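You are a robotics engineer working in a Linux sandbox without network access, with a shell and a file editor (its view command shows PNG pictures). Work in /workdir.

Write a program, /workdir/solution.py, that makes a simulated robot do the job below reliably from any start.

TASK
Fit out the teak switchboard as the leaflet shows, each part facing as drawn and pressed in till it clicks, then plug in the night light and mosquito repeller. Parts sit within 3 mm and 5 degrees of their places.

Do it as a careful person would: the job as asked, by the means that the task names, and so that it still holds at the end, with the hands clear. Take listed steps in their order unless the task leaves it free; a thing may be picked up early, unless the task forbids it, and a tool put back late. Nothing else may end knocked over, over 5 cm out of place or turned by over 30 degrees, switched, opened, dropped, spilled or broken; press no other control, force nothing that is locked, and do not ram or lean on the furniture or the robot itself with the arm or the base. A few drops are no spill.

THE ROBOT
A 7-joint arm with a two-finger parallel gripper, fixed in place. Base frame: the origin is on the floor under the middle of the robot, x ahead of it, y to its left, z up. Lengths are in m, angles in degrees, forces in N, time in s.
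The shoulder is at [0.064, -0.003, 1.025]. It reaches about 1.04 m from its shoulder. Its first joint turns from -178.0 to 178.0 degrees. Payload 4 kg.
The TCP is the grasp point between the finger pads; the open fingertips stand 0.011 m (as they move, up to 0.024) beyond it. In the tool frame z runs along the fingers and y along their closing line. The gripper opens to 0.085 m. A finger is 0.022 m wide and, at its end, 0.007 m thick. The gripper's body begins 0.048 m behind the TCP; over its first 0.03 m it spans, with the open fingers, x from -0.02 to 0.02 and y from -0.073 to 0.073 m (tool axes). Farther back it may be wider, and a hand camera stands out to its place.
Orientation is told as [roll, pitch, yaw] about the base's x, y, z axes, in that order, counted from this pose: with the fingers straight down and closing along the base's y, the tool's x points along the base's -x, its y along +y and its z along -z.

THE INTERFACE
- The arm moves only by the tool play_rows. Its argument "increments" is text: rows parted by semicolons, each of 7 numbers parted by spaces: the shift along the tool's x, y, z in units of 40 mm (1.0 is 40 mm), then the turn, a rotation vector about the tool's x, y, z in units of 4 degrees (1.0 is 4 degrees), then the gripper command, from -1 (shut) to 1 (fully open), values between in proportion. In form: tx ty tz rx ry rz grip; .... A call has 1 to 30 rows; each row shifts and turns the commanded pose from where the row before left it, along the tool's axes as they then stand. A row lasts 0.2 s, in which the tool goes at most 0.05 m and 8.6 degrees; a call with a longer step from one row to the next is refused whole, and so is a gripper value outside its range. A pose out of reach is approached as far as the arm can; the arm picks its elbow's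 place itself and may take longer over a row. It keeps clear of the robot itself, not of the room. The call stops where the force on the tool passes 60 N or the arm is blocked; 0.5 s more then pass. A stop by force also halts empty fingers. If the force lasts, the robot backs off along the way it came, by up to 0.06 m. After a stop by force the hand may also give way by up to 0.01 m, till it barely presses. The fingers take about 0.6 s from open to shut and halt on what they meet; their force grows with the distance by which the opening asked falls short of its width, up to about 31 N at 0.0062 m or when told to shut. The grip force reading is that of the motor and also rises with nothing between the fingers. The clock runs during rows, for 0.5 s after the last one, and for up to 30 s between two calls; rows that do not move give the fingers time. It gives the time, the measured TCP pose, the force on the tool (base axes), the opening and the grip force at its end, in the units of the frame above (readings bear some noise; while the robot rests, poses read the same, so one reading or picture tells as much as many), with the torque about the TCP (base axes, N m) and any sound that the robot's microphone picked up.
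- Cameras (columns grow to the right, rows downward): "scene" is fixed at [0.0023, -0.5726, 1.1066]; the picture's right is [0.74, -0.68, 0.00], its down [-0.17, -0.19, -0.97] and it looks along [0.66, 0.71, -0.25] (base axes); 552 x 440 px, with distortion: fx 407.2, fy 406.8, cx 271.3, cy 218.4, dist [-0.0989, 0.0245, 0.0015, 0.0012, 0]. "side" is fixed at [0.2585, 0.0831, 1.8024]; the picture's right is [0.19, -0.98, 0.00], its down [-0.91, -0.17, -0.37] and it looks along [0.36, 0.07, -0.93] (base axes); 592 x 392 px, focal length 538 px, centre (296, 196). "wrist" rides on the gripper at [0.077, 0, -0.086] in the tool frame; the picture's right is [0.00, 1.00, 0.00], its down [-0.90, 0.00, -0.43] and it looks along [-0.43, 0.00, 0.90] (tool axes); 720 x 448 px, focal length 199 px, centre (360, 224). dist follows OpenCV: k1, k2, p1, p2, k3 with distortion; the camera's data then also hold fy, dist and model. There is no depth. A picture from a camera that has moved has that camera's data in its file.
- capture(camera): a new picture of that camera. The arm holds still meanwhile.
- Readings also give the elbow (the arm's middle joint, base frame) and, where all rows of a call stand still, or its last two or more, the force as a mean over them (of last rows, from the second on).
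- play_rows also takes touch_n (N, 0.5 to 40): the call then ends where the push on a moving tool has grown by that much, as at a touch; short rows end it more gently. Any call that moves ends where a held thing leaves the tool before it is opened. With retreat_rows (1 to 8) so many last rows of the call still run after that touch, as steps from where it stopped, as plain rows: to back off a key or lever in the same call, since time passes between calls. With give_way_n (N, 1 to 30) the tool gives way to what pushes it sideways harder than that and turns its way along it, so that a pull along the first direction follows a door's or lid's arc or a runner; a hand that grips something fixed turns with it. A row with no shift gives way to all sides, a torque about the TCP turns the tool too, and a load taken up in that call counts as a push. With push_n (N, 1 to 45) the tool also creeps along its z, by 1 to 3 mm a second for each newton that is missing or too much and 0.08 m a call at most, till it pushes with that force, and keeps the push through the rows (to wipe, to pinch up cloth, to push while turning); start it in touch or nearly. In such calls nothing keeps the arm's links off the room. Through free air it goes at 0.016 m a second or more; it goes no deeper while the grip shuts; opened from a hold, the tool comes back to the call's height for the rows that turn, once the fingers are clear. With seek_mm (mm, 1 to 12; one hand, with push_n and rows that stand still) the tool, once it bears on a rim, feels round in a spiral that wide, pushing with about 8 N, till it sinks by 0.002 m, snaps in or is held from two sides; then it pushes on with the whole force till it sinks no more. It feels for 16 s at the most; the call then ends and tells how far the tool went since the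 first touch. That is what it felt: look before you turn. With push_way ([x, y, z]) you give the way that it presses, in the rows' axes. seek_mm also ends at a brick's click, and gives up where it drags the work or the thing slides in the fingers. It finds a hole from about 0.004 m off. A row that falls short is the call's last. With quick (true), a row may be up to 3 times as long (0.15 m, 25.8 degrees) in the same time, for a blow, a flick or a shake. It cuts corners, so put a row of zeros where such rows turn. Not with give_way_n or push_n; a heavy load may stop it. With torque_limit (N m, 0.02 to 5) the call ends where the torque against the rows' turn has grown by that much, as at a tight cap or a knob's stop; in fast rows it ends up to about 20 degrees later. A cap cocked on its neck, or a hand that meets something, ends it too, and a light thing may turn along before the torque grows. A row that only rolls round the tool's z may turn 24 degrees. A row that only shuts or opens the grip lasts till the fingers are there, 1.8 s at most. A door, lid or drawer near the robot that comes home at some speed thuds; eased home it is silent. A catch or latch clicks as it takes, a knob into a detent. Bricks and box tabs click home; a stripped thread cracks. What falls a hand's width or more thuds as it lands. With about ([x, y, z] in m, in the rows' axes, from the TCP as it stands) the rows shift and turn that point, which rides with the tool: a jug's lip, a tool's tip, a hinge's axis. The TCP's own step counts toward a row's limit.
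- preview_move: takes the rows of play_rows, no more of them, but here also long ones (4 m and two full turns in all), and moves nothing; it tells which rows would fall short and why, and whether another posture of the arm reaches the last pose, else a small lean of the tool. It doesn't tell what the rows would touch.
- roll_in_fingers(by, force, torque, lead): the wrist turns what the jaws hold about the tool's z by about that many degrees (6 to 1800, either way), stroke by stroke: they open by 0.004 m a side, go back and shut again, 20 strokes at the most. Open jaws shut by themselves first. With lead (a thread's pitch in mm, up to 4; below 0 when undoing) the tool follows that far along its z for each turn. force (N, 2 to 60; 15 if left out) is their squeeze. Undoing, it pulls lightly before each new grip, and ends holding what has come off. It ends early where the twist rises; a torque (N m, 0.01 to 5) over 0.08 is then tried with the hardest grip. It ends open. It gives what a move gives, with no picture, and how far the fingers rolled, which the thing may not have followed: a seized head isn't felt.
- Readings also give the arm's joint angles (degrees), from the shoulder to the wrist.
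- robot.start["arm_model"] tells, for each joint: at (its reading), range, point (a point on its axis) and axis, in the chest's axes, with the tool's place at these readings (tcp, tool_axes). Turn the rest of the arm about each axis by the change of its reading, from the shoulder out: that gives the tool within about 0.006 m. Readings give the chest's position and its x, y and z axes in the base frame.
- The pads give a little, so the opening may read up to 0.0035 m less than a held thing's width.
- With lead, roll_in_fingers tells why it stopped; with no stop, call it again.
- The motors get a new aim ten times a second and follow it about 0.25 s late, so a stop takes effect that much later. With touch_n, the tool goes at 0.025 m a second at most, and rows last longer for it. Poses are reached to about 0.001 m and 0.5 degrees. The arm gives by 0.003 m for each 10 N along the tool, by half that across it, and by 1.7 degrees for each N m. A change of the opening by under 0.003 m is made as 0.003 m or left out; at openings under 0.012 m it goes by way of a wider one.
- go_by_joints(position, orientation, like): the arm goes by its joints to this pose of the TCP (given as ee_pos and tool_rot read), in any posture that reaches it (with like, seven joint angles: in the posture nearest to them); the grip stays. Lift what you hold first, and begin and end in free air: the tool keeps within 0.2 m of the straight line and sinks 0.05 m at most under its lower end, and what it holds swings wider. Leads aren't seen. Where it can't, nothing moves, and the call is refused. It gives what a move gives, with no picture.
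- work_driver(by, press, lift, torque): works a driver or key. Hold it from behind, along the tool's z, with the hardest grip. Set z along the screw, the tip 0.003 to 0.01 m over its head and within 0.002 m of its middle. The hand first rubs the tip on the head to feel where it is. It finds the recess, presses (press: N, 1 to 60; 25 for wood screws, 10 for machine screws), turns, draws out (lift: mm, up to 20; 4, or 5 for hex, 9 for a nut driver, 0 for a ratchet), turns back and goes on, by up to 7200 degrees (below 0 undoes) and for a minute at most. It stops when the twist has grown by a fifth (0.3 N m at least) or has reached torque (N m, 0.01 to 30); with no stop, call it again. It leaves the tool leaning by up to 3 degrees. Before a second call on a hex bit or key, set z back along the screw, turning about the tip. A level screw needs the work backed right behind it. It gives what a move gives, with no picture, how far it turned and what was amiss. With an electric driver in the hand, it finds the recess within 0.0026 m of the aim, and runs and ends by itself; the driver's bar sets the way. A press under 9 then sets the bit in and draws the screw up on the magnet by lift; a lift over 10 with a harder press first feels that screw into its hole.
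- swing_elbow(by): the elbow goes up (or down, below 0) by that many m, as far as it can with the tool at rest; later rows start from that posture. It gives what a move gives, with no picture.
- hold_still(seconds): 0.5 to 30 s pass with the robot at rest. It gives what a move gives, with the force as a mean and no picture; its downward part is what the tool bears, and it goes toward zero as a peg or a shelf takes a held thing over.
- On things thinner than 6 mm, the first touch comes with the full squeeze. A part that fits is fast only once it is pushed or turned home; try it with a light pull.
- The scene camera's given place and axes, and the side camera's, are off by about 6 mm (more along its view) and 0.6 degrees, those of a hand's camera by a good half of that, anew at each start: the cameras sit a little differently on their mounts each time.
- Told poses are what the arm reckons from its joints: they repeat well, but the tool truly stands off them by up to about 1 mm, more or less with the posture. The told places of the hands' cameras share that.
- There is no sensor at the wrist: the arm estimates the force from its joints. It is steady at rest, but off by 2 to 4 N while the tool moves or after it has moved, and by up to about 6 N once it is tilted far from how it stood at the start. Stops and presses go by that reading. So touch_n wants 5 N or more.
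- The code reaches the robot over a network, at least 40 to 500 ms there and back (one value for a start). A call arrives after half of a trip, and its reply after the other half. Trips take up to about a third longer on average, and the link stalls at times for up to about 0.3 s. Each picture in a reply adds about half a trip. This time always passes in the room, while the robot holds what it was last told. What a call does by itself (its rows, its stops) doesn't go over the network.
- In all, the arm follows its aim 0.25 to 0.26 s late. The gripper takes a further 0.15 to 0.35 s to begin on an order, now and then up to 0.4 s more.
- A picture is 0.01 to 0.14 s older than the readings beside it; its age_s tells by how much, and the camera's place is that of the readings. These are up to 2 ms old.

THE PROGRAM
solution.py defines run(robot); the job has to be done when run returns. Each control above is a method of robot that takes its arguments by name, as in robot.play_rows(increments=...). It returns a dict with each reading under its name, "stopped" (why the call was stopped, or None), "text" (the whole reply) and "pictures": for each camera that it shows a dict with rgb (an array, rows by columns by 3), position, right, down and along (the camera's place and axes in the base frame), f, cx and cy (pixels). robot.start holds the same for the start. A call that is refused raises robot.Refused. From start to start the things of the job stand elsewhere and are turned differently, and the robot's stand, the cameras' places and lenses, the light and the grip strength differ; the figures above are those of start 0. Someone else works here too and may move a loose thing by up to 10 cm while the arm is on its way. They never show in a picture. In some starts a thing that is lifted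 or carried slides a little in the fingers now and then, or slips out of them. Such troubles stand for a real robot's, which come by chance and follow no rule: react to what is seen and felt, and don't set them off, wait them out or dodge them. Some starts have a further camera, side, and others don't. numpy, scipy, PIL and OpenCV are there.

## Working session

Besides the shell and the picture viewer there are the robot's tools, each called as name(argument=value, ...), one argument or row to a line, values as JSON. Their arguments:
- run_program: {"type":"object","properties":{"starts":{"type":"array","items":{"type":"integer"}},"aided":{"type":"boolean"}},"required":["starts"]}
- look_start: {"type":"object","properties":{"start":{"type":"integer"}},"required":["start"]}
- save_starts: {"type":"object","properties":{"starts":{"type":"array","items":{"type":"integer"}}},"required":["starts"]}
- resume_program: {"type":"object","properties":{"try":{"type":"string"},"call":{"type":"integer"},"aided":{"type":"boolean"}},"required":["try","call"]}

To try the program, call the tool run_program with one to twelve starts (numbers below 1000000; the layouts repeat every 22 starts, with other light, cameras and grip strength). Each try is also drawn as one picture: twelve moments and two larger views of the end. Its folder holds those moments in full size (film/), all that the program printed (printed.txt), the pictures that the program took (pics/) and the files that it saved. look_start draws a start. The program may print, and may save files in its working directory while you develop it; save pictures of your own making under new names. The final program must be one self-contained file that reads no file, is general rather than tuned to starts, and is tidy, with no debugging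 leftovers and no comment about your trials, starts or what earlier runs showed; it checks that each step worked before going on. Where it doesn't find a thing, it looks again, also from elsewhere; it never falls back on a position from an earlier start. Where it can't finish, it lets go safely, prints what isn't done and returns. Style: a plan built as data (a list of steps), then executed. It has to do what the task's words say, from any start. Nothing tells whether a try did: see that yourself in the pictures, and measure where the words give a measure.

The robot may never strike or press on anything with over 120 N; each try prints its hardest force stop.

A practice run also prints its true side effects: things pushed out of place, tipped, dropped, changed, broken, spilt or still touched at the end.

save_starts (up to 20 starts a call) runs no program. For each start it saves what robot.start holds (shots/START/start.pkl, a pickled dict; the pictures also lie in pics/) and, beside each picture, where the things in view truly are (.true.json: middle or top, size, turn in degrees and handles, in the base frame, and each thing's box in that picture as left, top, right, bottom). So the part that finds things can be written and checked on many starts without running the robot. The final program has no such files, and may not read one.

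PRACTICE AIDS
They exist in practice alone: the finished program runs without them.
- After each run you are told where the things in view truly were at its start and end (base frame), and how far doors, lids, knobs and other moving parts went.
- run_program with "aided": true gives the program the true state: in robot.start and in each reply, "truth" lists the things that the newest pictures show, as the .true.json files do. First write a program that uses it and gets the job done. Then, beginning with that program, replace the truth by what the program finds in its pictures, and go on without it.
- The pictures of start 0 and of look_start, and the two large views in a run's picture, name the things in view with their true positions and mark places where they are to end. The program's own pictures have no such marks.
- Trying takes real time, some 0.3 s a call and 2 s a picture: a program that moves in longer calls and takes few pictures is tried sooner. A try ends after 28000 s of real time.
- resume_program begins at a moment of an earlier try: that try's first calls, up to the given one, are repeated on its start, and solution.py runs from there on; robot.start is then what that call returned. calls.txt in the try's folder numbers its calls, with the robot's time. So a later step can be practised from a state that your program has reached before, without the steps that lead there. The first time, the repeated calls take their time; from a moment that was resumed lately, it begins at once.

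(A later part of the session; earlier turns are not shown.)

run_program(
  starts=[200,201,202,203,204,205,206,207],
  aided=false,
)

```text
start 200: the program ran to its end; ended at 1994 s after 787 calls; force stops 0; side effects: none; picture: runs/028_start200/film.png
truly, at the start (base frame, m): rocker module middle [0.452, 0.4, 0.758], turned -81.0 degrees; rocker module middle [0.529, 0.339, 0.758], turned 102.0 degrees; rocker module middle [0.529, -0.114, 0.758], turned -116.0 degrees; rocker module middle [0.477, -0.281, 0.758], turned -52.0 degrees; fuse module middle [0.644, 0.232, 0.758], turned 147.0 degrees; indicator module middle [0.539, 0.398, 0.758], turned -111.0 degrees; fan regulator module middle [0.422, 0.511, 0.77], turned 20.0 degrees; two-pin module middle [0.45, -0.08, 0.758], turned -27.0 degrees; three-pin module middle [0.357, -0.074, 0.76], turned -54.0 degrees; cover frame middle [0.437, 0.14, 0.761], turned -90.0 degrees; porcelain fuse carrier middle [0.623, 0.455, 0.758], turned 112.0 degrees; regulator cap middle [0.526, -0.212, 0.756], turned -27.0 degrees; night light middle [0.633, -0.052, 0.761], turned 143.0 degrees; mosquito repeller middle [0.642, -0.251, 0.767], turned -31.0 degrees; teak switch case middle [0.567, 0.14, 0.769], turned -90.0 degrees; switchboard work board middle [0.547, 0.14, 0.749], turned -90.0 degrees
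truly, at the end (base frame, m): rocker module middle [0.567, 0.062, 0.791], turned -90.0 degrees; rocker module middle [0.567, 0.19, 0.791], turned -89.0 degrees; rocker module middle [0.567, 0.114, 0.791], turned -90.0 degrees; rocker module middle [0.567, 0.216, 0.791], turned -90.0 degrees; fuse module middle [0.567, 0.268, 0.789], turned -90.0 degrees; indicator module middle [0.567, 0.242, 0.79], turned -90.0 degrees; fan regulator module middle [0.567, 0.152, 0.794], turned -90.0 degrees; two-pin module middle [0.567, 0.088, 0.789], turned -90.0 degrees; three-pin module middle [0.567, 0.024, 0.789], turned -90.0 degrees; cover frame middle [0.567, 0.14, 0.797], turned 90.0 degrees; porcelain fuse carrier middle [0.568, 0.268, 0.812], turned -90.0 degrees; regulator cap middle [0.567, 0.152, 0.816], turned -100.0 degrees; night light middle [0.568, 0.088, 0.826], turned -90.0 degrees; mosquito repeller middle [0.567, 0.024, 0.818], turned -90.0 degrees; teak switch case middle [0.567, 0.14, 0.769], turned -90.0 degrees; switchboard work board middle [0.547, 0.14, 0.749], turned -90.0 degrees

start 201: the program ran to its end; ended at 1645 s after 732 calls; force stops 0; side effects: none; picture: runs/028_start201/film.png
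truly, at the start (base frame, m): rocker module middle [0.579, 0.367, 0.758], turned 63.0 degrees; rocker module middle [0.548, 0.489, 0.758], turned -177.0 degrees; rocker module middle [0.405, -0.166, 0.752], turned -180.0 degrees; rocker module middle [0.545, -0.23, 0.758], turned -25.0 degrees; fuse module middle [0.609, 0.466, 0.758], turned 108.0 degrees; indicator module middle [0.506, 0.3, 0.758], turned 42.0 degrees; fan regulator module middle [0.504, 0.419, 0.77], turned 166.0 degrees; two-pin module middle [0.524, -0.11, 0.758], turned 10.0 degrees; three-pin module middle [0.585, -0.136, 0.765], turned 134.0 degrees; cover frame middle [0.487, 0.09, 0.761], turned -90.0 degrees; porcelain fuse carrier middle [0.714, 0.32, 0.758], turned 47.0 degrees; regulator cap middle [0.447, -0.255, 0.756], turned -33.0 degrees; night light middle [0.657, -0.106, 0.761], turned -4.0 degrees; mosquito repeller middle [0.694, -0.288, 0.767], turned -82.0 degrees; teak switch case middle [0.617, 0.09, 0.769], turned -90.0 degrees; switchboard work board middle [0.597, 0.09, 0.749], turned -90.0 degrees
truly, at the end (base frame, m): rocker module middle [0.617, 0.14, 0.791], turned -90.0 degrees; rocker module middle [0.617, 0.012, 0.791], turned -90.0 degrees; rocker module middle [0.617, 0.064, 0.791], turned -90.0 degrees; rocker module middle [0.617, 0.166, 0.791], turned -90.0 degrees; fuse module middle [0.617, 0.218, 0.789], turned -90.0 degrees; indicator module middle [0.617, 0.192, 0.79], turned -91.0 degrees; fan regulator module middle [0.617, 0.102, 0.794], turned -90.0 degrees; two-pin module middle [0.617, 0.038, 0.789], turned 90.0 degrees; three-pin module middle [0.617, -0.026, 0.789], turned -90.0 degrees; cover frame middle [0.617, 0.09, 0.797], turned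 90.0 degrees; porcelain fuse carrier middle [0.618, 0.218, 0.812], turned -90.0 degrees; regulator cap middle [0.617, 0.102, 0.816], turned -97.0 degrees; night light middle [0.617, 0.038, 0.826], turned -90.0 degrees; mosquito repeller middle [0.617, -0.026, 0.818], turned -90.0 degrees; teak switch case middle [0.617, 0.09, 0.769], turned -90.0 degrees; switchboard work board middle [0.597, 0.09, 0.749], turned -90.0 degrees
fuse carrier: the fuse carrier is not where it was

start 202: the program ran to its end; ended at 1945 s after 691 calls; force stops 0; side effects: none; picture: runs/028_start202/film.png
truly, at the start (base frame, m): rocker module middle [0.539, 0.336, 0.758], turned -118.0 degrees; rocker module middle [0.65, 0.437, 0.758], turned 78.0 degrees; rocker module middle [0.484, -0.185, 0.758], turned -44.0 degrees; rocker module middle [0.464, -0.313, 0.754], turned -169.0 degrees; fuse module middle [0.619, 0.376, 0.758], turned -13.0 degrees; indicator module middle [0.795, 0.13, 0.758], turned 48.0 degrees; fan regulator module middle [0.53, 0.399, 0.77], turned 73.0 degrees; two-pin module middle [0.457, -0.04, 0.752], turned -180.0 degrees; three-pin module middle [0.645, -0.131, 0.765], turned -5.0 degrees; cover frame middle [0.537, 0.09, 0.761], turned -90.0 degrees; porcelain fuse carrier middle [0.769, 0.234, 0.758], turned -159.0 degrees; regulator cap middle [0.584, -0.328, 0.756], turned -50.0 degrees; night light middle [0.709, -0.155, 0.782], turned -90.0 degrees; mosquito repeller middle [0.659, -0.227, 0.767], turned 156.0 degrees
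truly, at the end (base frame, m): rocker module middle [0.667, 0.14, 0.791], turned -90.0 degrees; rocker module middle [0.667, 0.064, 0.791], turned -90.0 degrees; rocker module middle [0.667, 0.012, 0.791], turned -91.0 degrees; rocker module middle [0.667, 0.166, 0.791], turned -90.0 degrees; fuse module middle [0.667, 0.218, 0.789], turned -90.0 degrees; indicator module middle [0.667, 0.192, 0.79], turned -90.0 degrees; fan regulator module middle [0.667, 0.102, 0.795], turned -90.0 degrees; two-pin module middle [0.667, 0.038, 0.789], turned 89.0 degrees; three-pin module middle [0.667, -0.026, 0.789], turned -90.0 degrees; cover frame middle [0.667, 0.09, 0.797], turned 90.0 degrees; porcelain fuse carrier middle [0.668, 0.218, 0.812], turned -90.0 degrees; regulator cap middle [0.667, 0.102, 0.816], turned -110.0 degrees; night light middle [0.668, 0.038, 0.826], turned 89.0 degrees; mosquito repeller middle [0.667, -0.026, 0.818], turned -90.0 degrees; teak switch case middle [0.667, 0.09, 0.769], turned -90.0 degrees; switchboard work board middle [0.647, 0.09, 0.749], turned -90.0 degrees

start 203: the program ran to its end; ended at 2035 s after 807 calls; force stops 0; side effects: none; picture: runs/028_start203/film.png
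truly, at the start (base frame, m): rocker module middle [0.692, 0.284, 0.758], turned 157.0 degrees; rocker module middle [0.638, 0.435, 0.758], turned -140.0 degrees; rocker module middle [0.5, -0.214, 0.754], turned -172.0 degrees; rocker module middle [0.704, -0.296, 0.758], turned -112.0 degrees; fuse module middle [0.832, 0.041, 0.758], turned 29.0 degrees; indicator module middle [0.587, 0.283, 0.758], turned -180.0 degrees; fan regulator module middle [0.567, 0.406, 0.77], turned -40.0 degrees; two-pin module middle [0.508, -0.137, 0.753], turned 163.0 degrees; three-pin module middle [0.667, -0.195, 0.765], turned -90.0 degrees; cover frame middle [0.587, 0.04, 0.761], turned -90.0 degrees; porcelain fuse carrier middle [0.749, 0.387, 0.758], turned 139.0 degrees; regulator cap middle [0.682, -0.366, 0.756], turned 103.0 degrees; night light middle [0.759, -0.205, 0.782], turned -90.0 degrees; mosquito repeller middle [0.802, -0.368, 0.767], turned 125.0 degrees; teak switch case middle [0.717, 0.04, 0.769], turned -90.0 degrees; switchboard work board middle [0.697, 0.04, 0.749], turned -90.0 degrees
truly, at the end (base frame, m): rocker module middle [0.717, 0.09, 0.792], turned -90.0 degrees; rocker module middle [0.718, 0.014, 0.791], turned -90.0 degrees; rocker module middle [0.718, -0.038, 0.791], turned -90.0 degrees; rocker module middle [0.718, 0.116, 0.791], turned -90.0 degrees; fuse module middle [0.718, 0.168, 0.789], turned 90.0 degrees; indicator module middle [0.718, 0.142, 0.79], turned -91.0 degrees; fan regulator module middle [0.718, 0.052, 0.794], turned -90.0 degrees; two-pin module middle [0.718, -0.012, 0.789], turned 90.0 degrees; three-pin module middle [0.718, -0.076, 0.789], turned -90.0 degrees; cover frame middle [0.718, 0.04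, 0.797], turned 90.0 degrees; porcelain fuse carrier middle [0.718, 0.168, 0.812], turned -90.0 degrees; regulator cap middle [0.718, 0.052, 0.816], turned 44.0 degrees; night light middle [0.718, -0.012, 0.826], turned -90.0 degrees; mosquito repeller middle [0.718, -0.075, 0.818], turned -90.0 degrees; teak switch case middle [0.718, 0.04, 0.769], turned -90.0 degrees; switchboard work board middle [0.697, 0.04, 0.749], turned -90.0 degrees
fuse carrier: the fuse carrier has shifted too far in the fingers

start 204: the program ran to its end; ended at 1976 s after 709 calls; force stops 0; side effects: none; picture: runs/028_start204/film.png
truly, at the start (base frame, m): rocker module middle [0.527, 0.365, 0.767], turned -90.0 degrees; rocker module middle [0.636, 0.4, 0.758], turned 27.0 degrees; rocker module middle [0.558, -0.18, 0.758], turned 39.0 degrees; rocker module middle [0.634, -0.333, 0.758], turned -174.0 degrees; fuse module middle [0.595, 0.094, 0.758], turned -3.0 degrees; indicator module middle [0.593, 0.467, 0.758], turned -167.0 degrees; fan regulator module middle [0.595, 0.305, 0.77], turned -34.0 degrees; two-pin module middle [0.465, -0.074, 0.754], turned -171.0 degrees; three-pin module middle [0.436, -0.153, 0.757], turned 89.0 degrees; cover frame middle [0.537, 0.09, 0.761], turned -90.0 degrees; porcelain fuse carrier middle [0.682, 0.293, 0.758], turned 70.0 degrees; regulator cap middle [0.625, -0.237, 0.756], turned -5.0 degrees; night light middle [0.66, -0.177, 0.761], turned -88.0 degrees; mosquito repeller middle [0.699, -0.303, 0.767], turned -117.0 degrees; teak switch case middle [0.667, 0.09, 0.769], turned -90.0 degrees; switchboard work board middle [0.647, 0.09, 0.749], turned -90.0 degrees
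truly, at the end (base frame, m): rocker module middle [0.667, 0.012, 0.791], turned -90.0 degrees; rocker module middle [0.667, 0.166, 0.791], turned -90.0 degrees; rocker module middle [0.667, 0.064, 0.791], turned -90.0 degrees; rocker module middle [0.667, 0.14, 0.791], turned -90.0 degrees; fuse module middle [0.667, 0.218, 0.789], turned -90.0 degrees; indicator module middle [0.667, 0.192, 0.79], turned -90.0 degrees; fan regulator module middle [0.667, 0.102, 0.794], turned -90.0 degrees; two-pin module middle [0.667, 0.038, 0.789], turned 90.0 degrees; three-pin module middle [0.667, -0.026, 0.789], turned -90.0 degrees; cover frame middle [0.667, 0.09, 0.797], turned 90.0 degrees; porcelain fuse carrier middle [0.668, 0.218, 0.812], turned -90.0 degrees; regulator cap middle [0.667, 0.102, 0.816], turned -75.0 degrees; night light middle [0.668, 0.038, 0.826], turned -90.0 degrees; mosquito repeller middle [0.667, -0.026, 0.818], turned -90.0 degrees; teak switch case middle [0.667, 0.09, 0.769], turned -90.0 degrees; switchboard work board middle [0.647, 0.09, 0.749], turned -90.0 degrees

start 205: the program ran to its end; ended at 1669 s after 676 calls; force stops 0; side effects: none; picture: runs/028_start205/film.png
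truly, at the start (base frame, m): rocker module middle [0.559, 0.346, 0.758], turned -9.0 degrees; rocker module middle [0.667, 0.47, 0.767], turned 0.0 degrees; rocker module middle [0.614, -0.128, 0.758], turned 6.0 degrees; rocker module middle [0.68, -0.148, 0.758], turned 146.0 degrees; fuse module middle [0.686, 0.36, 0.758], turned -4.0 degrees; indicator module middle [0.649, 0.537, 0.758], turned 126.0 degrees; fan regulator module middle [0.577, 0.49, 0.77], turned -90.0 degrees; two-pin module middle [0.503, -0.022, 0.75], turned 170.0 degrees; three-pin module middle [0.694, -0.075, 0.765], turned 41.0 degrees; cover frame middle [0.587, 0.14, 0.761], turned -90.0 degrees; porcelain fuse carrier middle [0.705, 0.432, 0.758], turned -175.0 degrees; regulator cap middle [0.505, 0.093, 0.748], turned 76.0 degrees; night light middle [0.759, -0.105, 0.782], turned -90.0 degrees; mosquito repeller middle [0.832, -0.211, 0.767], turned -40.0 degrees; teak switch case middle [0.717, 0.14, 0.769], turned -90.0 degrees
truly, at the end (base frame, m): rocker module middle [0.718, 0.216, 0.791], turned -91.0 degrees; rocker module middle [0.718, 0.062, 0.791], turned -90.0 degrees; rocker module middle [0.717, 0.19, 0.791], turned -90.0 degrees; rocker module middle [0.718, 0.114, 0.791], turned -90.0 degrees; fuse module middle [0.717, 0.268, 0.789], turned -90.0 degrees; indicator module middle [0.717, 0.242, 0.79], turned -90.0 degrees; fan regulator module middle [0.718, 0.152, 0.795], turned -90.0 degrees; two-pin module middle [0.718, 0.088, 0.789], turned -90.0 degrees; three-pin module middle [0.718, 0.024, 0.789], turned -90.0 degrees; cover frame middle [0.718, 0.14, 0.797], turned 90.0 degrees; porcelain fuse carrier middle [0.718, 0.268, 0.812], turned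 -90.0 degrees; regulator cap middle [0.718, 0.152, 0.816], turned 82.0 degrees; night light middle [0.718, 0.088, 0.826], turned -90.0 degrees; mosquito repeller middle [0.718, 0.024, 0.818], turned -90.0 degrees; teak switch case middle [0.718, 0.14, 0.769], turned -90.0 degrees; switchboard work board middle [0.697, 0.14, 0.749], turned -90.0 degrees

start 206: the program ran to its end; ended at 1768 s after 769 calls; force stops 0; side effects: none; picture: runs/028_start206/film.png
truly, at the start (base frame, m): rocker module middle [0.321, 0.586, 0.758], turned -115.0 degrees; rocker module middle [0.272, 0.557, 0.758], turned -119.0 degrees; rocker module middle [0.68, 0.065, 0.767], turned -45.0 degrees; rocker module middle [0.734, 0.026, 0.758], turned -138.0 degrees; fuse module middle [0.399, 0.525, 0.758], turned -120.0 degrees; indicator module middle [0.375, 0.43, 0.758], turned -67.0 degrees; fan regulator module middle [0.342, 0.495, 0.77], turned 55.0 degrees; two-pin module middle [0.638, 0.107, 0.765], turned -45.0 degrees; three-pin module middle [0.733, 0.174, 0.765], turned 77.0 degrees; cover frame middle [0.493, 0.266, 0.761], turned -45.0 degrees; porcelain fuse carrier middle [0.435, 0.631, 0.758], turned -111.0 degrees; regulator cap middle [0.764, -0.067, 0.756], turned 147.0 degrees; night light middle [0.589, 0.037, 0.749], turned -135.0 degrees; mosquito repeller middle [0.855, 0.09, 0.767], turned 14.0 degrees; washing basket middle [0.188, 0.831, 0.78], turned 45.0 degrees; green school t-shirt middle [0.185, 0.837, 0.769], its own corners (two of the hem, then the upper outer ends) [[0.219, 0.823, 0.745], [0.202, 0.844, 0.74], [0.205, 0.938, 0.74], [0.133, 0.746, 0.74]], the middle of its top edge [0.142, 0.855, 0.741], 22%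 lying open
truly, at the end (base frame, m): rocker module middle [0.604, 0.34, 0.791], turned -46.0 degrees; rocker module middle [0.55, 0.394, 0.791], turned -44.0 degrees; rocker module middle [0.64, 0.303, 0.791], turned -45.0 degrees; rocker module middle [0.531, 0.412, 0.792], turned -45.0 degrees; fuse module middle [0.495, 0.449, 0.789], turned 135.0 degrees; indicator module middle [0.513, 0.431, 0.79], turned 135.0 degrees; fan regulator module middle [0.577, 0.367, 0.795], turned -45.0 degrees; two-pin module middle [0.622, 0.322, 0.789], turned -46.0 degrees; three-pin module middle [0.667, 0.277, 0.789], turned -45.0 degrees; cover frame middle [0.585, 0.359, 0.797], turned 135.0 degrees; porcelain fuse carrier middle [0.495, 0.45, 0.812], turned 135.0 degrees; regulator cap middle [0.577, 0.367, 0.816], turned 106.0 degrees; night light middle [0.623, 0.322, 0.826], turned 134.0 degrees; mosquito repeller middle [0.668, 0.277, 0.818], turned -45.0 degrees; teak switch case middle [0.585, 0.359, 0.769], turned -45.0 degrees; switchboard work board middle [0.571, 0.344, 0.749], turned -45.0 degrees
rocker: the three-pin socket is not where it was

start 207: the program ran to its end; ended at 1490 s after 633 calls; force stops 1, the hardest at 60 N; side effects: none; picture: runs/028_start207/film.png
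truly, at the start (base frame, m): rocker module middle [0.527, 0.315, 0.767], turned -90.0 degrees; rocker module middle [0.66, 0.431, 0.758], turned 82.0 degrees; rocker module middle [0.527, -0.235, 0.767], turned -90.0 degrees; rocker module middle [0.628, -0.327, 0.758], turned 152.0 degrees; fuse module middle [0.512, 0.436, 0.758], turned 82.0 degrees; indicator module middle [0.767, 0.11, 0.758], turned -33.0 degrees; fan regulator module middle [0.558, 0.375, 0.77], turned 26.0 degrees; two-pin module middle [0.457, -0.153, 0.751], turned 177.0 degrees; three-pin module middle [0.59, -0.173, 0.765], turned -47.0 degrees; cover frame middle [0.537, 0.04, 0.761], turned -90.0 degrees; porcelain fuse carrier middle [0.738, 0.348, 0.758], turned 76.0 degrees; regulator cap middle [0.484, -0.294, 0.756], turned -173.0 degrees; night light middle [0.709, -0.205, 0.782], turned -90.0 degrees; mosquito repeller middle [0.736, -0.373, 0.767], turned 132.0 degrees; teak switch case middle [0.667, 0.04, 0.769], turned -90.0 degrees; switchboard work board middle [0.647, 0.04, 0.749], turned -90.0 degrees
truly, at the end (base frame, m): rocker module middle [0.668, -0.038, 0.791], turned -90.0 degrees; rocker module middle [0.667, 0.116, 0.791], turned -90.0 degrees; rocker module middle [0.668, 0.014, 0.791], turned -91.0 degrees; rocker module middle [0.668, 0.09, 0.791], turned -90.0 degrees; fuse module middle [0.668, 0.168, 0.789], turned -89.0 degrees; indicator module middle [0.668, 0.142, 0.79], turned -90.0 degrees; fan regulator module middle [0.668, 0.052, 0.794], turned -90.0 degrees; two-pin module middle [0.668, -0.012, 0.789], turned 90.0 degrees; three-pin module middle [0.668, -0.076, 0.789], turned -90.0 degrees; cover frame middle [0.668, 0.04, 0.797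], turned 90.0 degrees; porcelain fuse carrier middle [0.668, 0.168, 0.812], turned -89.0 degrees; regulator cap middle [0.668, 0.052, 0.816], turned 123.0 degrees; night light middle [0.668, -0.012, 0.826], turned 90.0 degrees; mosquito repeller middle [0.668, -0.076, 0.818], turned -90.0 degrees; teak switch case middle [0.668, 0.04, 0.769], turned -90.0 degrees; switchboard work board middle [0.647, 0.04, 0.749], turned -90.0 degrees
```

```bash
cd /workdir; grep -n "CAP" src/*.py; grep -n -B12 -A8 "STOP" runs/028_start207/log.txt | cut -c1-220
```

```text
src/15_models.py:63:FRAME, CAP = "cover frame", "regulator cap"
src/15_models.py:73:    CAP: Model([lathe("black", [(0, 26), (18, 26)], sides=24, rounding=8)], symmetry=12),
src/20_vision.py:500:            return right_end_up(seen.thing, views) if part.name == CAP else seen.thing, lead
src/20_vision.py:505:ONLY_SINKING = {FRAME: spread((0.25, 0.25, 3), (0.5, 4, 0.5)), CAP: spread((0.1, 0.1, 3), 0.2)}
src/40_plan.py:152:        return self.name != CAP or at[2, 2] > 0.95
src/60_job.py:28:        angles = [np.degrees(np.arccos(at[2, 2].clip(-1, 1)))] * (step.part == CAP)
src/60_job.py:245:    Step(CAP, 5, KNOB, [Press(0, 13, 18)]),
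9-  67   178     held d [-3.9  0.1  4.5] [ 0.5 -3.4  0.1] true d [] sh 0.86 
10-  67   178     board True [ 0.2 -0.2  0. ]
11-  70   184     held d [-4.7  0.1  4.8] [ 0.3 -6.7  0.3] true d [] sh 0.88 
12-  70   184     board True [ 0.2 -0.1  0.1]
13-  72   187     held d [-4.   0.1  4.5] [ 0.4 -3.7  0.3] true d [] sh 0.87 
14-  72   187     board True [ 0.2 -0.1  0. ]
15-  75   193     held d [-4.6  0.1  4.8] [ 0.5 -6.5  0.5] true d [] sh 0.85 
16-  75   193     board True [ 0.2 -0.1  0. ]
17-  76   196       off [ 0. -0.  1.] 0.0
18-  77   200       off [ 0.8 -0.4  7.3] 0.3
19-  79   203 let go [-75.2  -0.4   7.3   0.3   0.    0. ] False
20-  86   220   heard snap
21:  87   221   STOP play_rows stopped in row 1: the held thing left the tool; the commanded pose is now the measured one [0.1, 1.6, 1.1]
22-  87   221 touch 2.3
23-  88   221     board True [-0.1 -0.5 -0.1]
24-  88   221 FITTED rocker  real 505 cpu 97 pics 29
25-  96   236     lead 10.1 share 0.84
26-  96   236 inspect rocker [367. -39. -32.] moved [1.2 2.3]  True
27-  96   236 plan 18.0 w 45 c 0.3 y [0. 1. 0.] 11 > 14 stage [ 400. -120.  -33.] ptilt 86
28- 102   260 picked 44.8 refit [-0.  -0.   0.  -0.   0.1 -0.2] short [ 0.9  0.  -0.7]
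29- 104   264     held d [ 0.1 -0.1  0.1] [0.3 0.8 0.5] true d [] sh 1.06 
--
167- 440  1016     board True [ 0.1 -0.2  0.1]
168- 440  1016 FITTED three-pin socket  real 1246 cpu 190 pics 102
169- 446  1026 inspect cover frame [   0. -130.  -30.] moved [0.6 0.2]  True
170- 446  1026 plan 1.8 w 59 c 0.9 y [ 0. -1.  0.] 0 > 0 final [ 0. -0.  0.] ptilt 0
171- 452  1042 picked 58.3 refit [-0.   0.1  0.1 -0.  -0.   0. ] short [ 0.3  0.  -0.1]
172- 457  1054     held d [ 0.2 -0.1 -0.1] [ 0.2 -0.1  0.2] true d [] sh 0.74 
173- 457  1054     board True [ 0.4 -0.1 -0. ]
174- 460  1059     held d [ 0.2 -0.1 -0.4] [ 0.4 -0.2  0.1] true d [] sh 0.77 
175- 460  1059     board True [ 0.4 -0.1  0. ]
176- 460  1059       off [0. 0. 0.] 0.0
177- 461  1064       off [-0.2  0.2  1.4] 0.4
178- 462  1066   heard snap
179: 462  1066   STOP play_rows stopped in row 9: the force on the tool passed its limit at 60 N (the readings are from after the stop); the commanded pose is now the measured one [0.0, -0.5, 4.5]
180- 464  1070 let go [ 0.2  0.3 -3.4  0.4 -0.   0. ] True
181- 464  1070       off [ 0.2  0.3 -3.4] 0.4
182- 465  1070     board True [0.2 0.3 0.1]
183- 465  1070 FITTED cover frame  real 1287 cpu 195 pics 108
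184- 474  1090     lead inf share 0.73
185- 474  1090 inspect regulator cap [ 334. -183.  -36.] moved [ 12.  111.8]  True
186- 474  1090 plan 6.4 w 26 c 3.2 y [ 0. -1.  0.] 1 > 0 final [0. 0. 0.] ptilt 0
187- 480  1105 picked 26.0 refit [-0.2  0.1 -0.1  0.4  1.6  2.2] short [-0.4  0.  -0.1]
```

```bash
cd /workdir && cat src/15_models.py; sed -n 1,62p src/10_solid.py
```

```text
class Model:
    """A rigid thing made of solids; the first solid is the one whose colour gives it away."""

    def __init__(self, solids, symmetry=1, lookalikes=1):
        self.solids = solids
        self.points = np.vstack([s.points for s in solids])
        self.low, self.high = self.points.min(0), self.points.max(0)
        self.middle = (self.low + self.high) / 2
        self.radius = np.linalg.norm(self.points - self.middle, axis=1).max()
        self.colours = sorted({COLOURS.index(s.colour) for s in solids})
        self.details = [COLOURS.index(s.colour) for s in solids if s.mark or s.colour == "brass"]
        self.same = [pose(rotation=turn(Z, 360 * i / symmetry)) for i in range(symmetry)]
        self.alike = [pose(rotation=turn(Z, 360 * i / lookalikes)) for i in range(lookalikes)]

    @cached_property
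    def silhouettes(self):
        """For each of DIRECTIONS: evenly spread surface points seen from there, their colours, the area of each."""
        count, rng = 160, np.random.default_rng(0)
        across = np.linspace(-self.radius, self.radius, 44)
        points, colours, areas = [], [], []
        for direction in DIRECTIONS:
            u = unit(np.cross(direction, [0.3, 0.5, 0.8]))
            eye = self.middle + 0.2 * direction
            rays = (across[:, None, None] * u + across[None, :, None] * np.cross(direction, u)).reshape(-1, 3)
            rays = rays - 0.2 * direction
            index, nearness = cast(self.solids, eye, rays)
            seen = np.flatnonzero(index >= 0)
            chosen = rng.permutation(seen[np.linspace(0, len(seen) - 1, count).astype(int)])
            points.append(eye + rays[chosen] / nearness[chosen, None])
            colours.append([self.colours.index(COLOURS.index(self.solids[i].colour)) for i in index[chosen]])
            areas.append(len(seen) * (across[1] - across[0]) ** 2)
        return np.array(points, np.float32), np.array(colours), np.array(areas)


DIRECTIONS = sphere_points(300)


def module(colour, width, *details, **turns):
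    """A module: its origin is under the middle of its face plate, y is toward the back of the case."""
    body = block("dark", width - 3, 38, -20, 0, rounding=1)
    return Model([block(colour, width, 45, 0, 16, rounding=0.6), body, *details], **turns)


def rocker():
    paddle = [[x, y, z] for x in (-7.6, 7.6) for y in (-17.4, 17.4) for z in (15, 18.3 + 0.09 * y)]
    lamp = [[x, y, z + 0.09 * y] for x in (-4.9, 4.9) for y in (8.7, 14) for z in (18.3, 18.4)]
    return module("white", 23, Solid("white", paddle), Solid("red", lamp, mark=True), lookalikes=2)


def regulator():
    angles = np.radians(np.arange(10, 171, 40))
    steps = [dot("blue", 1.8 + i, 16, -18 * np.cos(a), 18 * np.sin(a)) for i, a in enumerate(angles)]
    return module("silver", 47, lathe("steel", [(16, 6), (25, 6), (27, 3)], rounding=2), *steps, lookalikes=4)


def cover_frame():
    """Only its top looks cream; its walls lie in shade and look like the mat."""
    bars = [(312, 6.2, 0, 26.4), (312, 6.2, 0, -26.4), (15.8, 59, 148.2, 0), (15.8, 59, -148.2, 0)]
    return Model([*(patch("cream", w, d, 12, x, y) for w, d, x, y in bars),
                  *(block("mat", w, d, 0, 11.9, x, y) for w, d, x, y in bars)], symmetry=2)


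FRAME, CAP = "cover frame", "regulator cap"
MODELS = {
    "rocker": rocker(),
    "fuse module": module("brown", 23, dot("hole", 7, 16, 0, 13), dot("hole", 7, 16, 0, -13), symmetry=2),
    "indicator": module("red", 23, block("salmon", 13.5, 28, 16, 18), symmetry=2),
    "fan regulator": regulator(),
    "two-pin socket": module("yellow", 23, dot("hole", 5.8, 16, 0, 9.5), dot("hole", 5.8, 16, 0, -9.5), symmetry=2),
    "three-pin socket": module("white", 47, dot("hole", 7.8, 16, 0, 12.5), dot("hole", 5.8, 16, 9.5, -8.5),
                               dot("hole", 5.8, 16, -9.5, -8.5), lookalikes=4),
    FRAME: cover_frame(),
    CAP: Model([lathe("black", [(0, 26), (18, 26)], sides=24, rounding=8)], symmetry=12),
    "fuse carrier": Model([block("white", 14, 36, 3, 24.2, rounding=3), block("white", 21, 41.8, 0, 8, rounding=1.7),
                           pin(5.8, 0, 13), pin(5.8, 0, -13)], symmetry=2),
    "night light": Model([ball("green", 33, 35.5), block("white", 24, 40, 0, 20, rounding=3),
                          lathe("green", [(20, 21), (27, 25)], sides=16), pin(4.6, 0, 9.5), pin(4.6, 0, -9.5)], symmetry=2),
    "mosquito repeller": Model([block("orange", 39.6, 41.7, 0.2, 28, rounding=5.2),
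                                lathe("white", [(28, 26), (36, 26)], sides=16, rounding=4), dot("dark", 16, 36),
                                pin(7, 0, 12.5), pin(4.5, 9.5, -8.5), pin(4.5, -9.5, -8.5)], lookalikes=4),
}

# The board's origin is the middle of the case's top; x runs from the labelled end along the slots, y to the back.
SLOT_X = (-128, -102, -76, -50, -12, 26, 52, 78, 116)
MAT_Z, TABLE_Z = -44, -56
CASE = Model([block("teak", 336, 88, MAT_Z, 0, rounding=1), patch("grey", 305, 61.4, 0),
              *(patch("slot", 44.8 if i in (4, 8) else 20.8, 38.8, 0.1, x) for i, x in enumerate(SLOT_X))])
STANDS = Model([*(block("pine", 56, 56, MAT_Z, MAT_Z + 16, x, 42) for x in (-260, 245, 335)),
                *(block("teak", 10, 66, MAT_Z, MAT_Z + 8, x, -130) for x in (-98, 98))])
BENCH = Model([block("mat", 880, 340, TABLE_Z, MAT_Z, 0, -20), block("table", 1500, 600, TABLE_Z - 30, TABLE_Z, -70, 50),
               *STANDS.solids])
BASKET = Model([block("other", 260, 400, TABLE_Z, 38, -615, 53, rounding=10)])
LEAFLET = Model([block("other", 490, 30, 0, 325, 0, 15)])
LEAFLET_POSE = pose(np.array([0, 160, TABLE_Z]) * MM, turn(X, -33.5))


def fingertip(opening):
    """How far the fingertips stand beyond the TCP: they swing forward as they shut."""
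    return np.sqrt(0.05715 ** 2 - (opening / 2 - 0.005) ** 2) - 0.0327


def hand_boxes(opening):
    """The hand as boxes (x0, x1, y0, y1, z0, z1) in the tool's axes; the first four are the fingers' pads and backs."""
    h, t = opening / 2 / MM, fingertip(opening) / MM
    half = [(-11, 11, h, h + 7.5, t - 38, t), (-8, 8, h, h + 13.5, t - 38, t - 4),
            (-14, 14, h, h + 17, t - 52, t - 37), (-20, 20, 0, h + 31, -70, t - 48)]
    mirrored = [box for x0, x1, y0, y1, z0, z1 in half for box in ((x0, x1, y0, y1, z0, z1), (x0, x1, -y1, -y0, z0, z1))]
    return mirrored + [(-20, 20, -73, 73, -105, -60), (-36, 36, -38, 38, -145, -78), (-55, -36, -24, 24, -120, -82),
                       (62, 99, -18, 18, -114, -79), (36, 82, -46, 46, -165, -138), (-44, 44, -44, 44, -330, -145)]


def hand_solids(opening, margin):
    """What of the hand shows in its camera's pictures, grown by a margin (mm)."""
    h, t = opening / 2 / MM, fingertip(opening) / MM
    boxes = [*hand_boxes(opening)[:6], (-20, 20, -73, 73, -105, -53), (-36, 36, -38, 38, -145, -78)]
    shapes = [list(itertools.product(box[:2], box[2:4], box[4:])) for box in boxes]
    link = [(h - 3, t - 47), (h + 33, t - 47), (min(h - 3, 9), -58), (h + 33, -70)]
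    shapes += [[(x, side * y, z) for x in (-20, 20) for y, z in link] for side in (1, -1)]
    corners = margin * np.array(list(itertools.product((-1, 1), repeat=3)))
    return [Solid("hand", (np.array(shape)[:, None] + corners).reshape(-1, 3)) for shape in shapes]


class Thing:
    """A model at a pose."""

    def __init__(self, name, model, at):
        self.name, self.model, self.pose = name, model, at

    @property
    def middle(self):
        return apply(self.pose, self.model.middle)

    def at(self, new_pose):
        return Thing(self.name, self.model, new_pose)


def floor_under(point, bench):
    """The height that nothing near a point can lie below: the mat's or, from near its edge on, the table's."""
    mat = BENCH.solids[0]
    well_on = np.all((abs(apply(inverse(bench), point) - mat.middle) < mat.half - 0.03)[:2])
    return bench[2, 3] + (MAT_Z if well_on else TABLE_Z) * MM


def fixtures(bench):
    """What stands fast, given the pose of the mat."""
    return [Thing("bench", BENCH, bench), Thing("basket", BASKET, bench), Thing("leaflet", LEAFLET, bench @ LEAFLET_POSE)]


# ---------------------------------------------------------------- shapes

class Solid:
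    """A convex piece of one colour. A mark is a flat patch on a face: it is seen but takes no room."""

    def __init__(self, colour, points, mark=False, rounding=0.0):
        self.colour, self.mark, self.rounding = colour, mark, rounding * MM
        self.points = np.asarray(points, float) * MM
        self.planes = np.unique(ConvexHull(self.points).equations.round(7), axis=0)
        low, high = self.points.min(0), self.points.max(0)
        self.middle, self.half = (low + high) / 2, (high - low) / 2

    def moved(self, by):
        return Solid(self.colour, (self.points + by) / MM, self.mark, self.rounding / MM)


def block(colour, width, depth, z0, z1, x=0, y=0, rounding=0, mark=False):
    signs = np.array(list(itertools.product((-1, 1), repeat=3)))
    points = signs * (np.array([width, depth, z1 - z0]) / 2 - rounding)
    if rounding:
        corner = unit(np.array([c for c in itertools.product((0.0, 1.0), repeat=3) if any(c)]))
        points = (points[:, None] + rounding * signs[:, None] * corner).reshape(-1, 3)
    return Solid(colour, points + [x, y, (z0 + z1) / 2], mark, rounding)


def lathe(colour, profile, x=0, y=0, sides=12, mark=False, rounding=0):
    """A round piece from (z, diameter) pairs."""
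    a = np.arange(sides) * 2 * np.pi / sides
    rings = [np.c_[x + d / 2 * np.cos(a), y + d / 2 * np.sin(a), np.full(sides, z)] for z, d in profile]
    return Solid(colour, np.vstack(rings), mark, rounding)


def ball(colour, diameter, z):
    return Solid(colour, sphere_points(120) * diameter / 2 + [0, 0, z], rounding=diameter / 2)


def patch(colour, width, depth, z, x=0, y=0):
    return block(colour, width, depth, z - 0.05, z + 0.05, x, y, mark=True)


def dot(colour, diameter, z, x=0, y=0):
    return lathe(colour, [(z - 0.05, diameter), (z + 0.05, diameter)], x, y, mark=True)


def pin(diameter, x, y):
    return lathe("brass", [(0, diameter), (-11.5, diameter), (-14, diameter / 2)], x, y, sides=8)


def cast(solids, origin, rays):
    """For each ray the index of the first solid that it meets (-1: none) and 1 / its distance in ray lengths."""
    index, nearness, ways = np.full(len(rays), -1), np.zeros(len(rays)), unit(rays)
    for i, solid in enumerate(solids):
        to, gap = solid.middle - origin, solid.planes[:, :3] @ origin + solid.planes[:, 3]
        chosen, front = np.flatnonzero((ways @ to) ** 2 >= to @ to - solid.half @ solid.half), gap > 0
        if len(chosen) and front.any():
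            w = (solid.planes[:, :3] / -(gap[:, None] + 1e-12)) @ rays[chosen].T
            enter = w[front].min(0)
            hit = (enter > w[~front].max(0)) & (enter > nearness[chosen])
            index[chosen[hit]], nearness[chosen[hit]] = i, enter[hit]
    return index, nearness
```

```bash
cd /workdir && sed -n 455,532p src/20_vision.py; ls v | head -50; ls runs/028_start203/ runs/028_start203/film
```

```text
    for height in heights:
        picture, best = tints(from_above(views, np.stack([x + centre[0], y + centre[1], 0 * x + height], -1))), []
        for heading in np.arange(*headings, np.degrees(1.4 * cell / model.radius)):
            turned = cv2.warpAffine(picture, cv2.getRotationMatrix2D((n, n), heading, 1), x.shape,
                                    borderValue=tints(MAT_COLOUR).tolist())
            _, score, _, corner = cv2.minMaxLoc(cv2.matchTemplate(turned + grain, plan, cv2.TM_CCOEFF_NORMED))
            best.append((score, heading, *(corner + half - n) * cell))
        _, heading, along, across = max(best)
        found.append(pose([*centre, height], turn(Z, heading)) @ pose([along, across, -model.solids[0].points[:, 2].max()]))
    return found


def find_long(thing, views, known, candidates, sigma):
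    """The case or the frame at the best of some rough poses, either way round; None if its outlines aren't there."""
    tries = [fit(thing.at(at @ pose(rotation=turn(Z, way))), views, known, sigma, reaches=(8, 6, 4, 3, 2, 2))
             for at in candidates for way in range(0, 360, 180 * len(thing.model.same))]
    shares = [outline_share(found, views, known, 200) for found in tries]
    return tries[np.argmax(shares)] if max(shares) >= 0.7 else None


def right_end_up(cap, views):
    """The round cap with its bore at the end that shows one, and spun so that its y axis is level."""
    rings = np.array([[r * np.cos(a), r * np.sin(a), 0] for r in (1, 3, 4.5, 7, 8.5, 10) for a in np.arange(12) / 1.9])
    vote = 0
    for view, (end, sign) in itertools.product(views, ((cap.model.low[2], -1), (cap.model.high[2], 1))):
        points = apply(cap.pose, rings * MM + end * Z)
        facing, pixels = sign * unit(view.eye - points[0]) @ cap.pose[:3, 2], view.project(points)
        if facing > 0.4 and view.inside(pixels).all():
            light = np.log(cv2.remap(view.rgb, pixels[None].astype(np.float32), None, cv2.INTER_LINEAR)[0].sum(1) + 30)
            vote += sign * facing * (light[:36].std() - light[36:].std() - 0.06)
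    axis = cap.pose[:3, 2] * (-1 if vote > 0 else 1)
    level = unit(np.cross(axis, Z if abs(axis[2]) < 0.9 else cap.middle * [1, 1, 0]))
    rotation = np.c_[np.cross(level, axis), level, axis]
    return cap.at(pose(cap.middle - rotation @ cap.model.middle, rotation))


def identify(part, views, others):
    """A part as it lies near where it was seen before (or None), and its lead in evidence over other facings."""
    hunch = Hunch(part.name, apply(part.pose, part.model.solids[0].middle), views, others)
    if not hunch.views:
        return None, 0
    sightings = [face(thing, hunch.views, others, hunch.windows) for thing in (part, hunch.pursue(16).thing)]
    for seen, lead in sorted(sightings, key=lambda pair: -pair[0].evidence):
        share = outline_share(seen.thing, hunch.views, others)
        if convincing(seen, share) and share > 0.5 or traceable(seen.match, share):
            return right_end_up(seen.thing, views) if part.name == CAP else seen.thing, lead
    return None, 0


# These show too little in the hand to be fitted freely; they are carried upright, so they can only slide down.
ONLY_SINKING = {FRAME: spread((0.25, 0.25, 3), (0.5, 4, 0.5)), CAP: spread((0.1, 0.1, 3), 0.2)}


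def fit_held(guesses, view, behind):
    """A part between the fingers, where it can have slid along the pads and turned about their closing line.
    One picture tells its distance poorly, so it is taken to sit as it was gripped unless its outlines say otherwise.
    Returns the best fit from near the guesses or, if that is poor, from farther off, and its merit."""
    view, tip, taken = copy(view), view.tool @ pose(Z * 0.012), guesses[0]
    view.hand = []

    def fitted(part, handicap, sigma=spread((2, 0.3, 2), (0.8, 4, 0.8)), frame=view.tool):
        part = fit(part, [view], behind, sigma, frame, reaches=(5, 4, 3, 2, 2))
        return part, outline_share(part, [view], behind) - handicap

    if taken.name in ONLY_SINKING:
        found = [fitted(taken.at(taken.pose @ pose(-Z * by * MM)), by / 200, ONLY_SINKING[taken.name], None) for by in (0, 5, 10)]
        return max(found, key=lambda pair: pair[1])
    found = [fitted(part, 0.03 * k) for k, part in enumerate(guesses)]
    sight = unit(taken.middle - view.eye)
    along_sight = pose(rotation=np.c_[np.cross(view.tool[:3, 1], sight), view.tool[:3, 1], sight])
    unmoved = fitted(taken, -0.1, spread((0.5, 0.3, 0.08), (0.8, 0.4, 0.8)), along_sight)
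    if np.linalg.norm(unmoved[0].middle - taken.middle) < 2 * MM:
        found.append(unmoved)
    if max(share for _, share in found) < 0.75:
        for x, z, angle in itertools.product((0, -5, 5), (0, 5, -5), (0, -12, 12, -26, 26)):
            slid = tip @ pose(np.array([x, 0, z]) * MM, turn(Y, angle)) @ inverse(tip) @ taken.pose
            found.append(fitted(taken.at(slid), 0.05 + abs(angle) / 300))
    return max(found, key=lambda pair: pair[1])
a.png
b.png
o.txt
o2.txt
scene.png
scenes0.png
scenes1.png
scenes2.png
scenes3.png
side.png
sides0.png
sides1.png
sides2.png
sides3.png
wrist.png
runs/028_start203/:
calls.txt
film
film.png
log.txt
pics
printed.txt
solution.py
st

runs/028_start203/film:
00_0s.png
01_52s.png
02_100s.png
03_202s.png
04_336s.png
05_470s.png
06_730s.png
07_1006s.png
08_1243s.png
09_1454s.png
10_1803s.png
11_2035s.png
```

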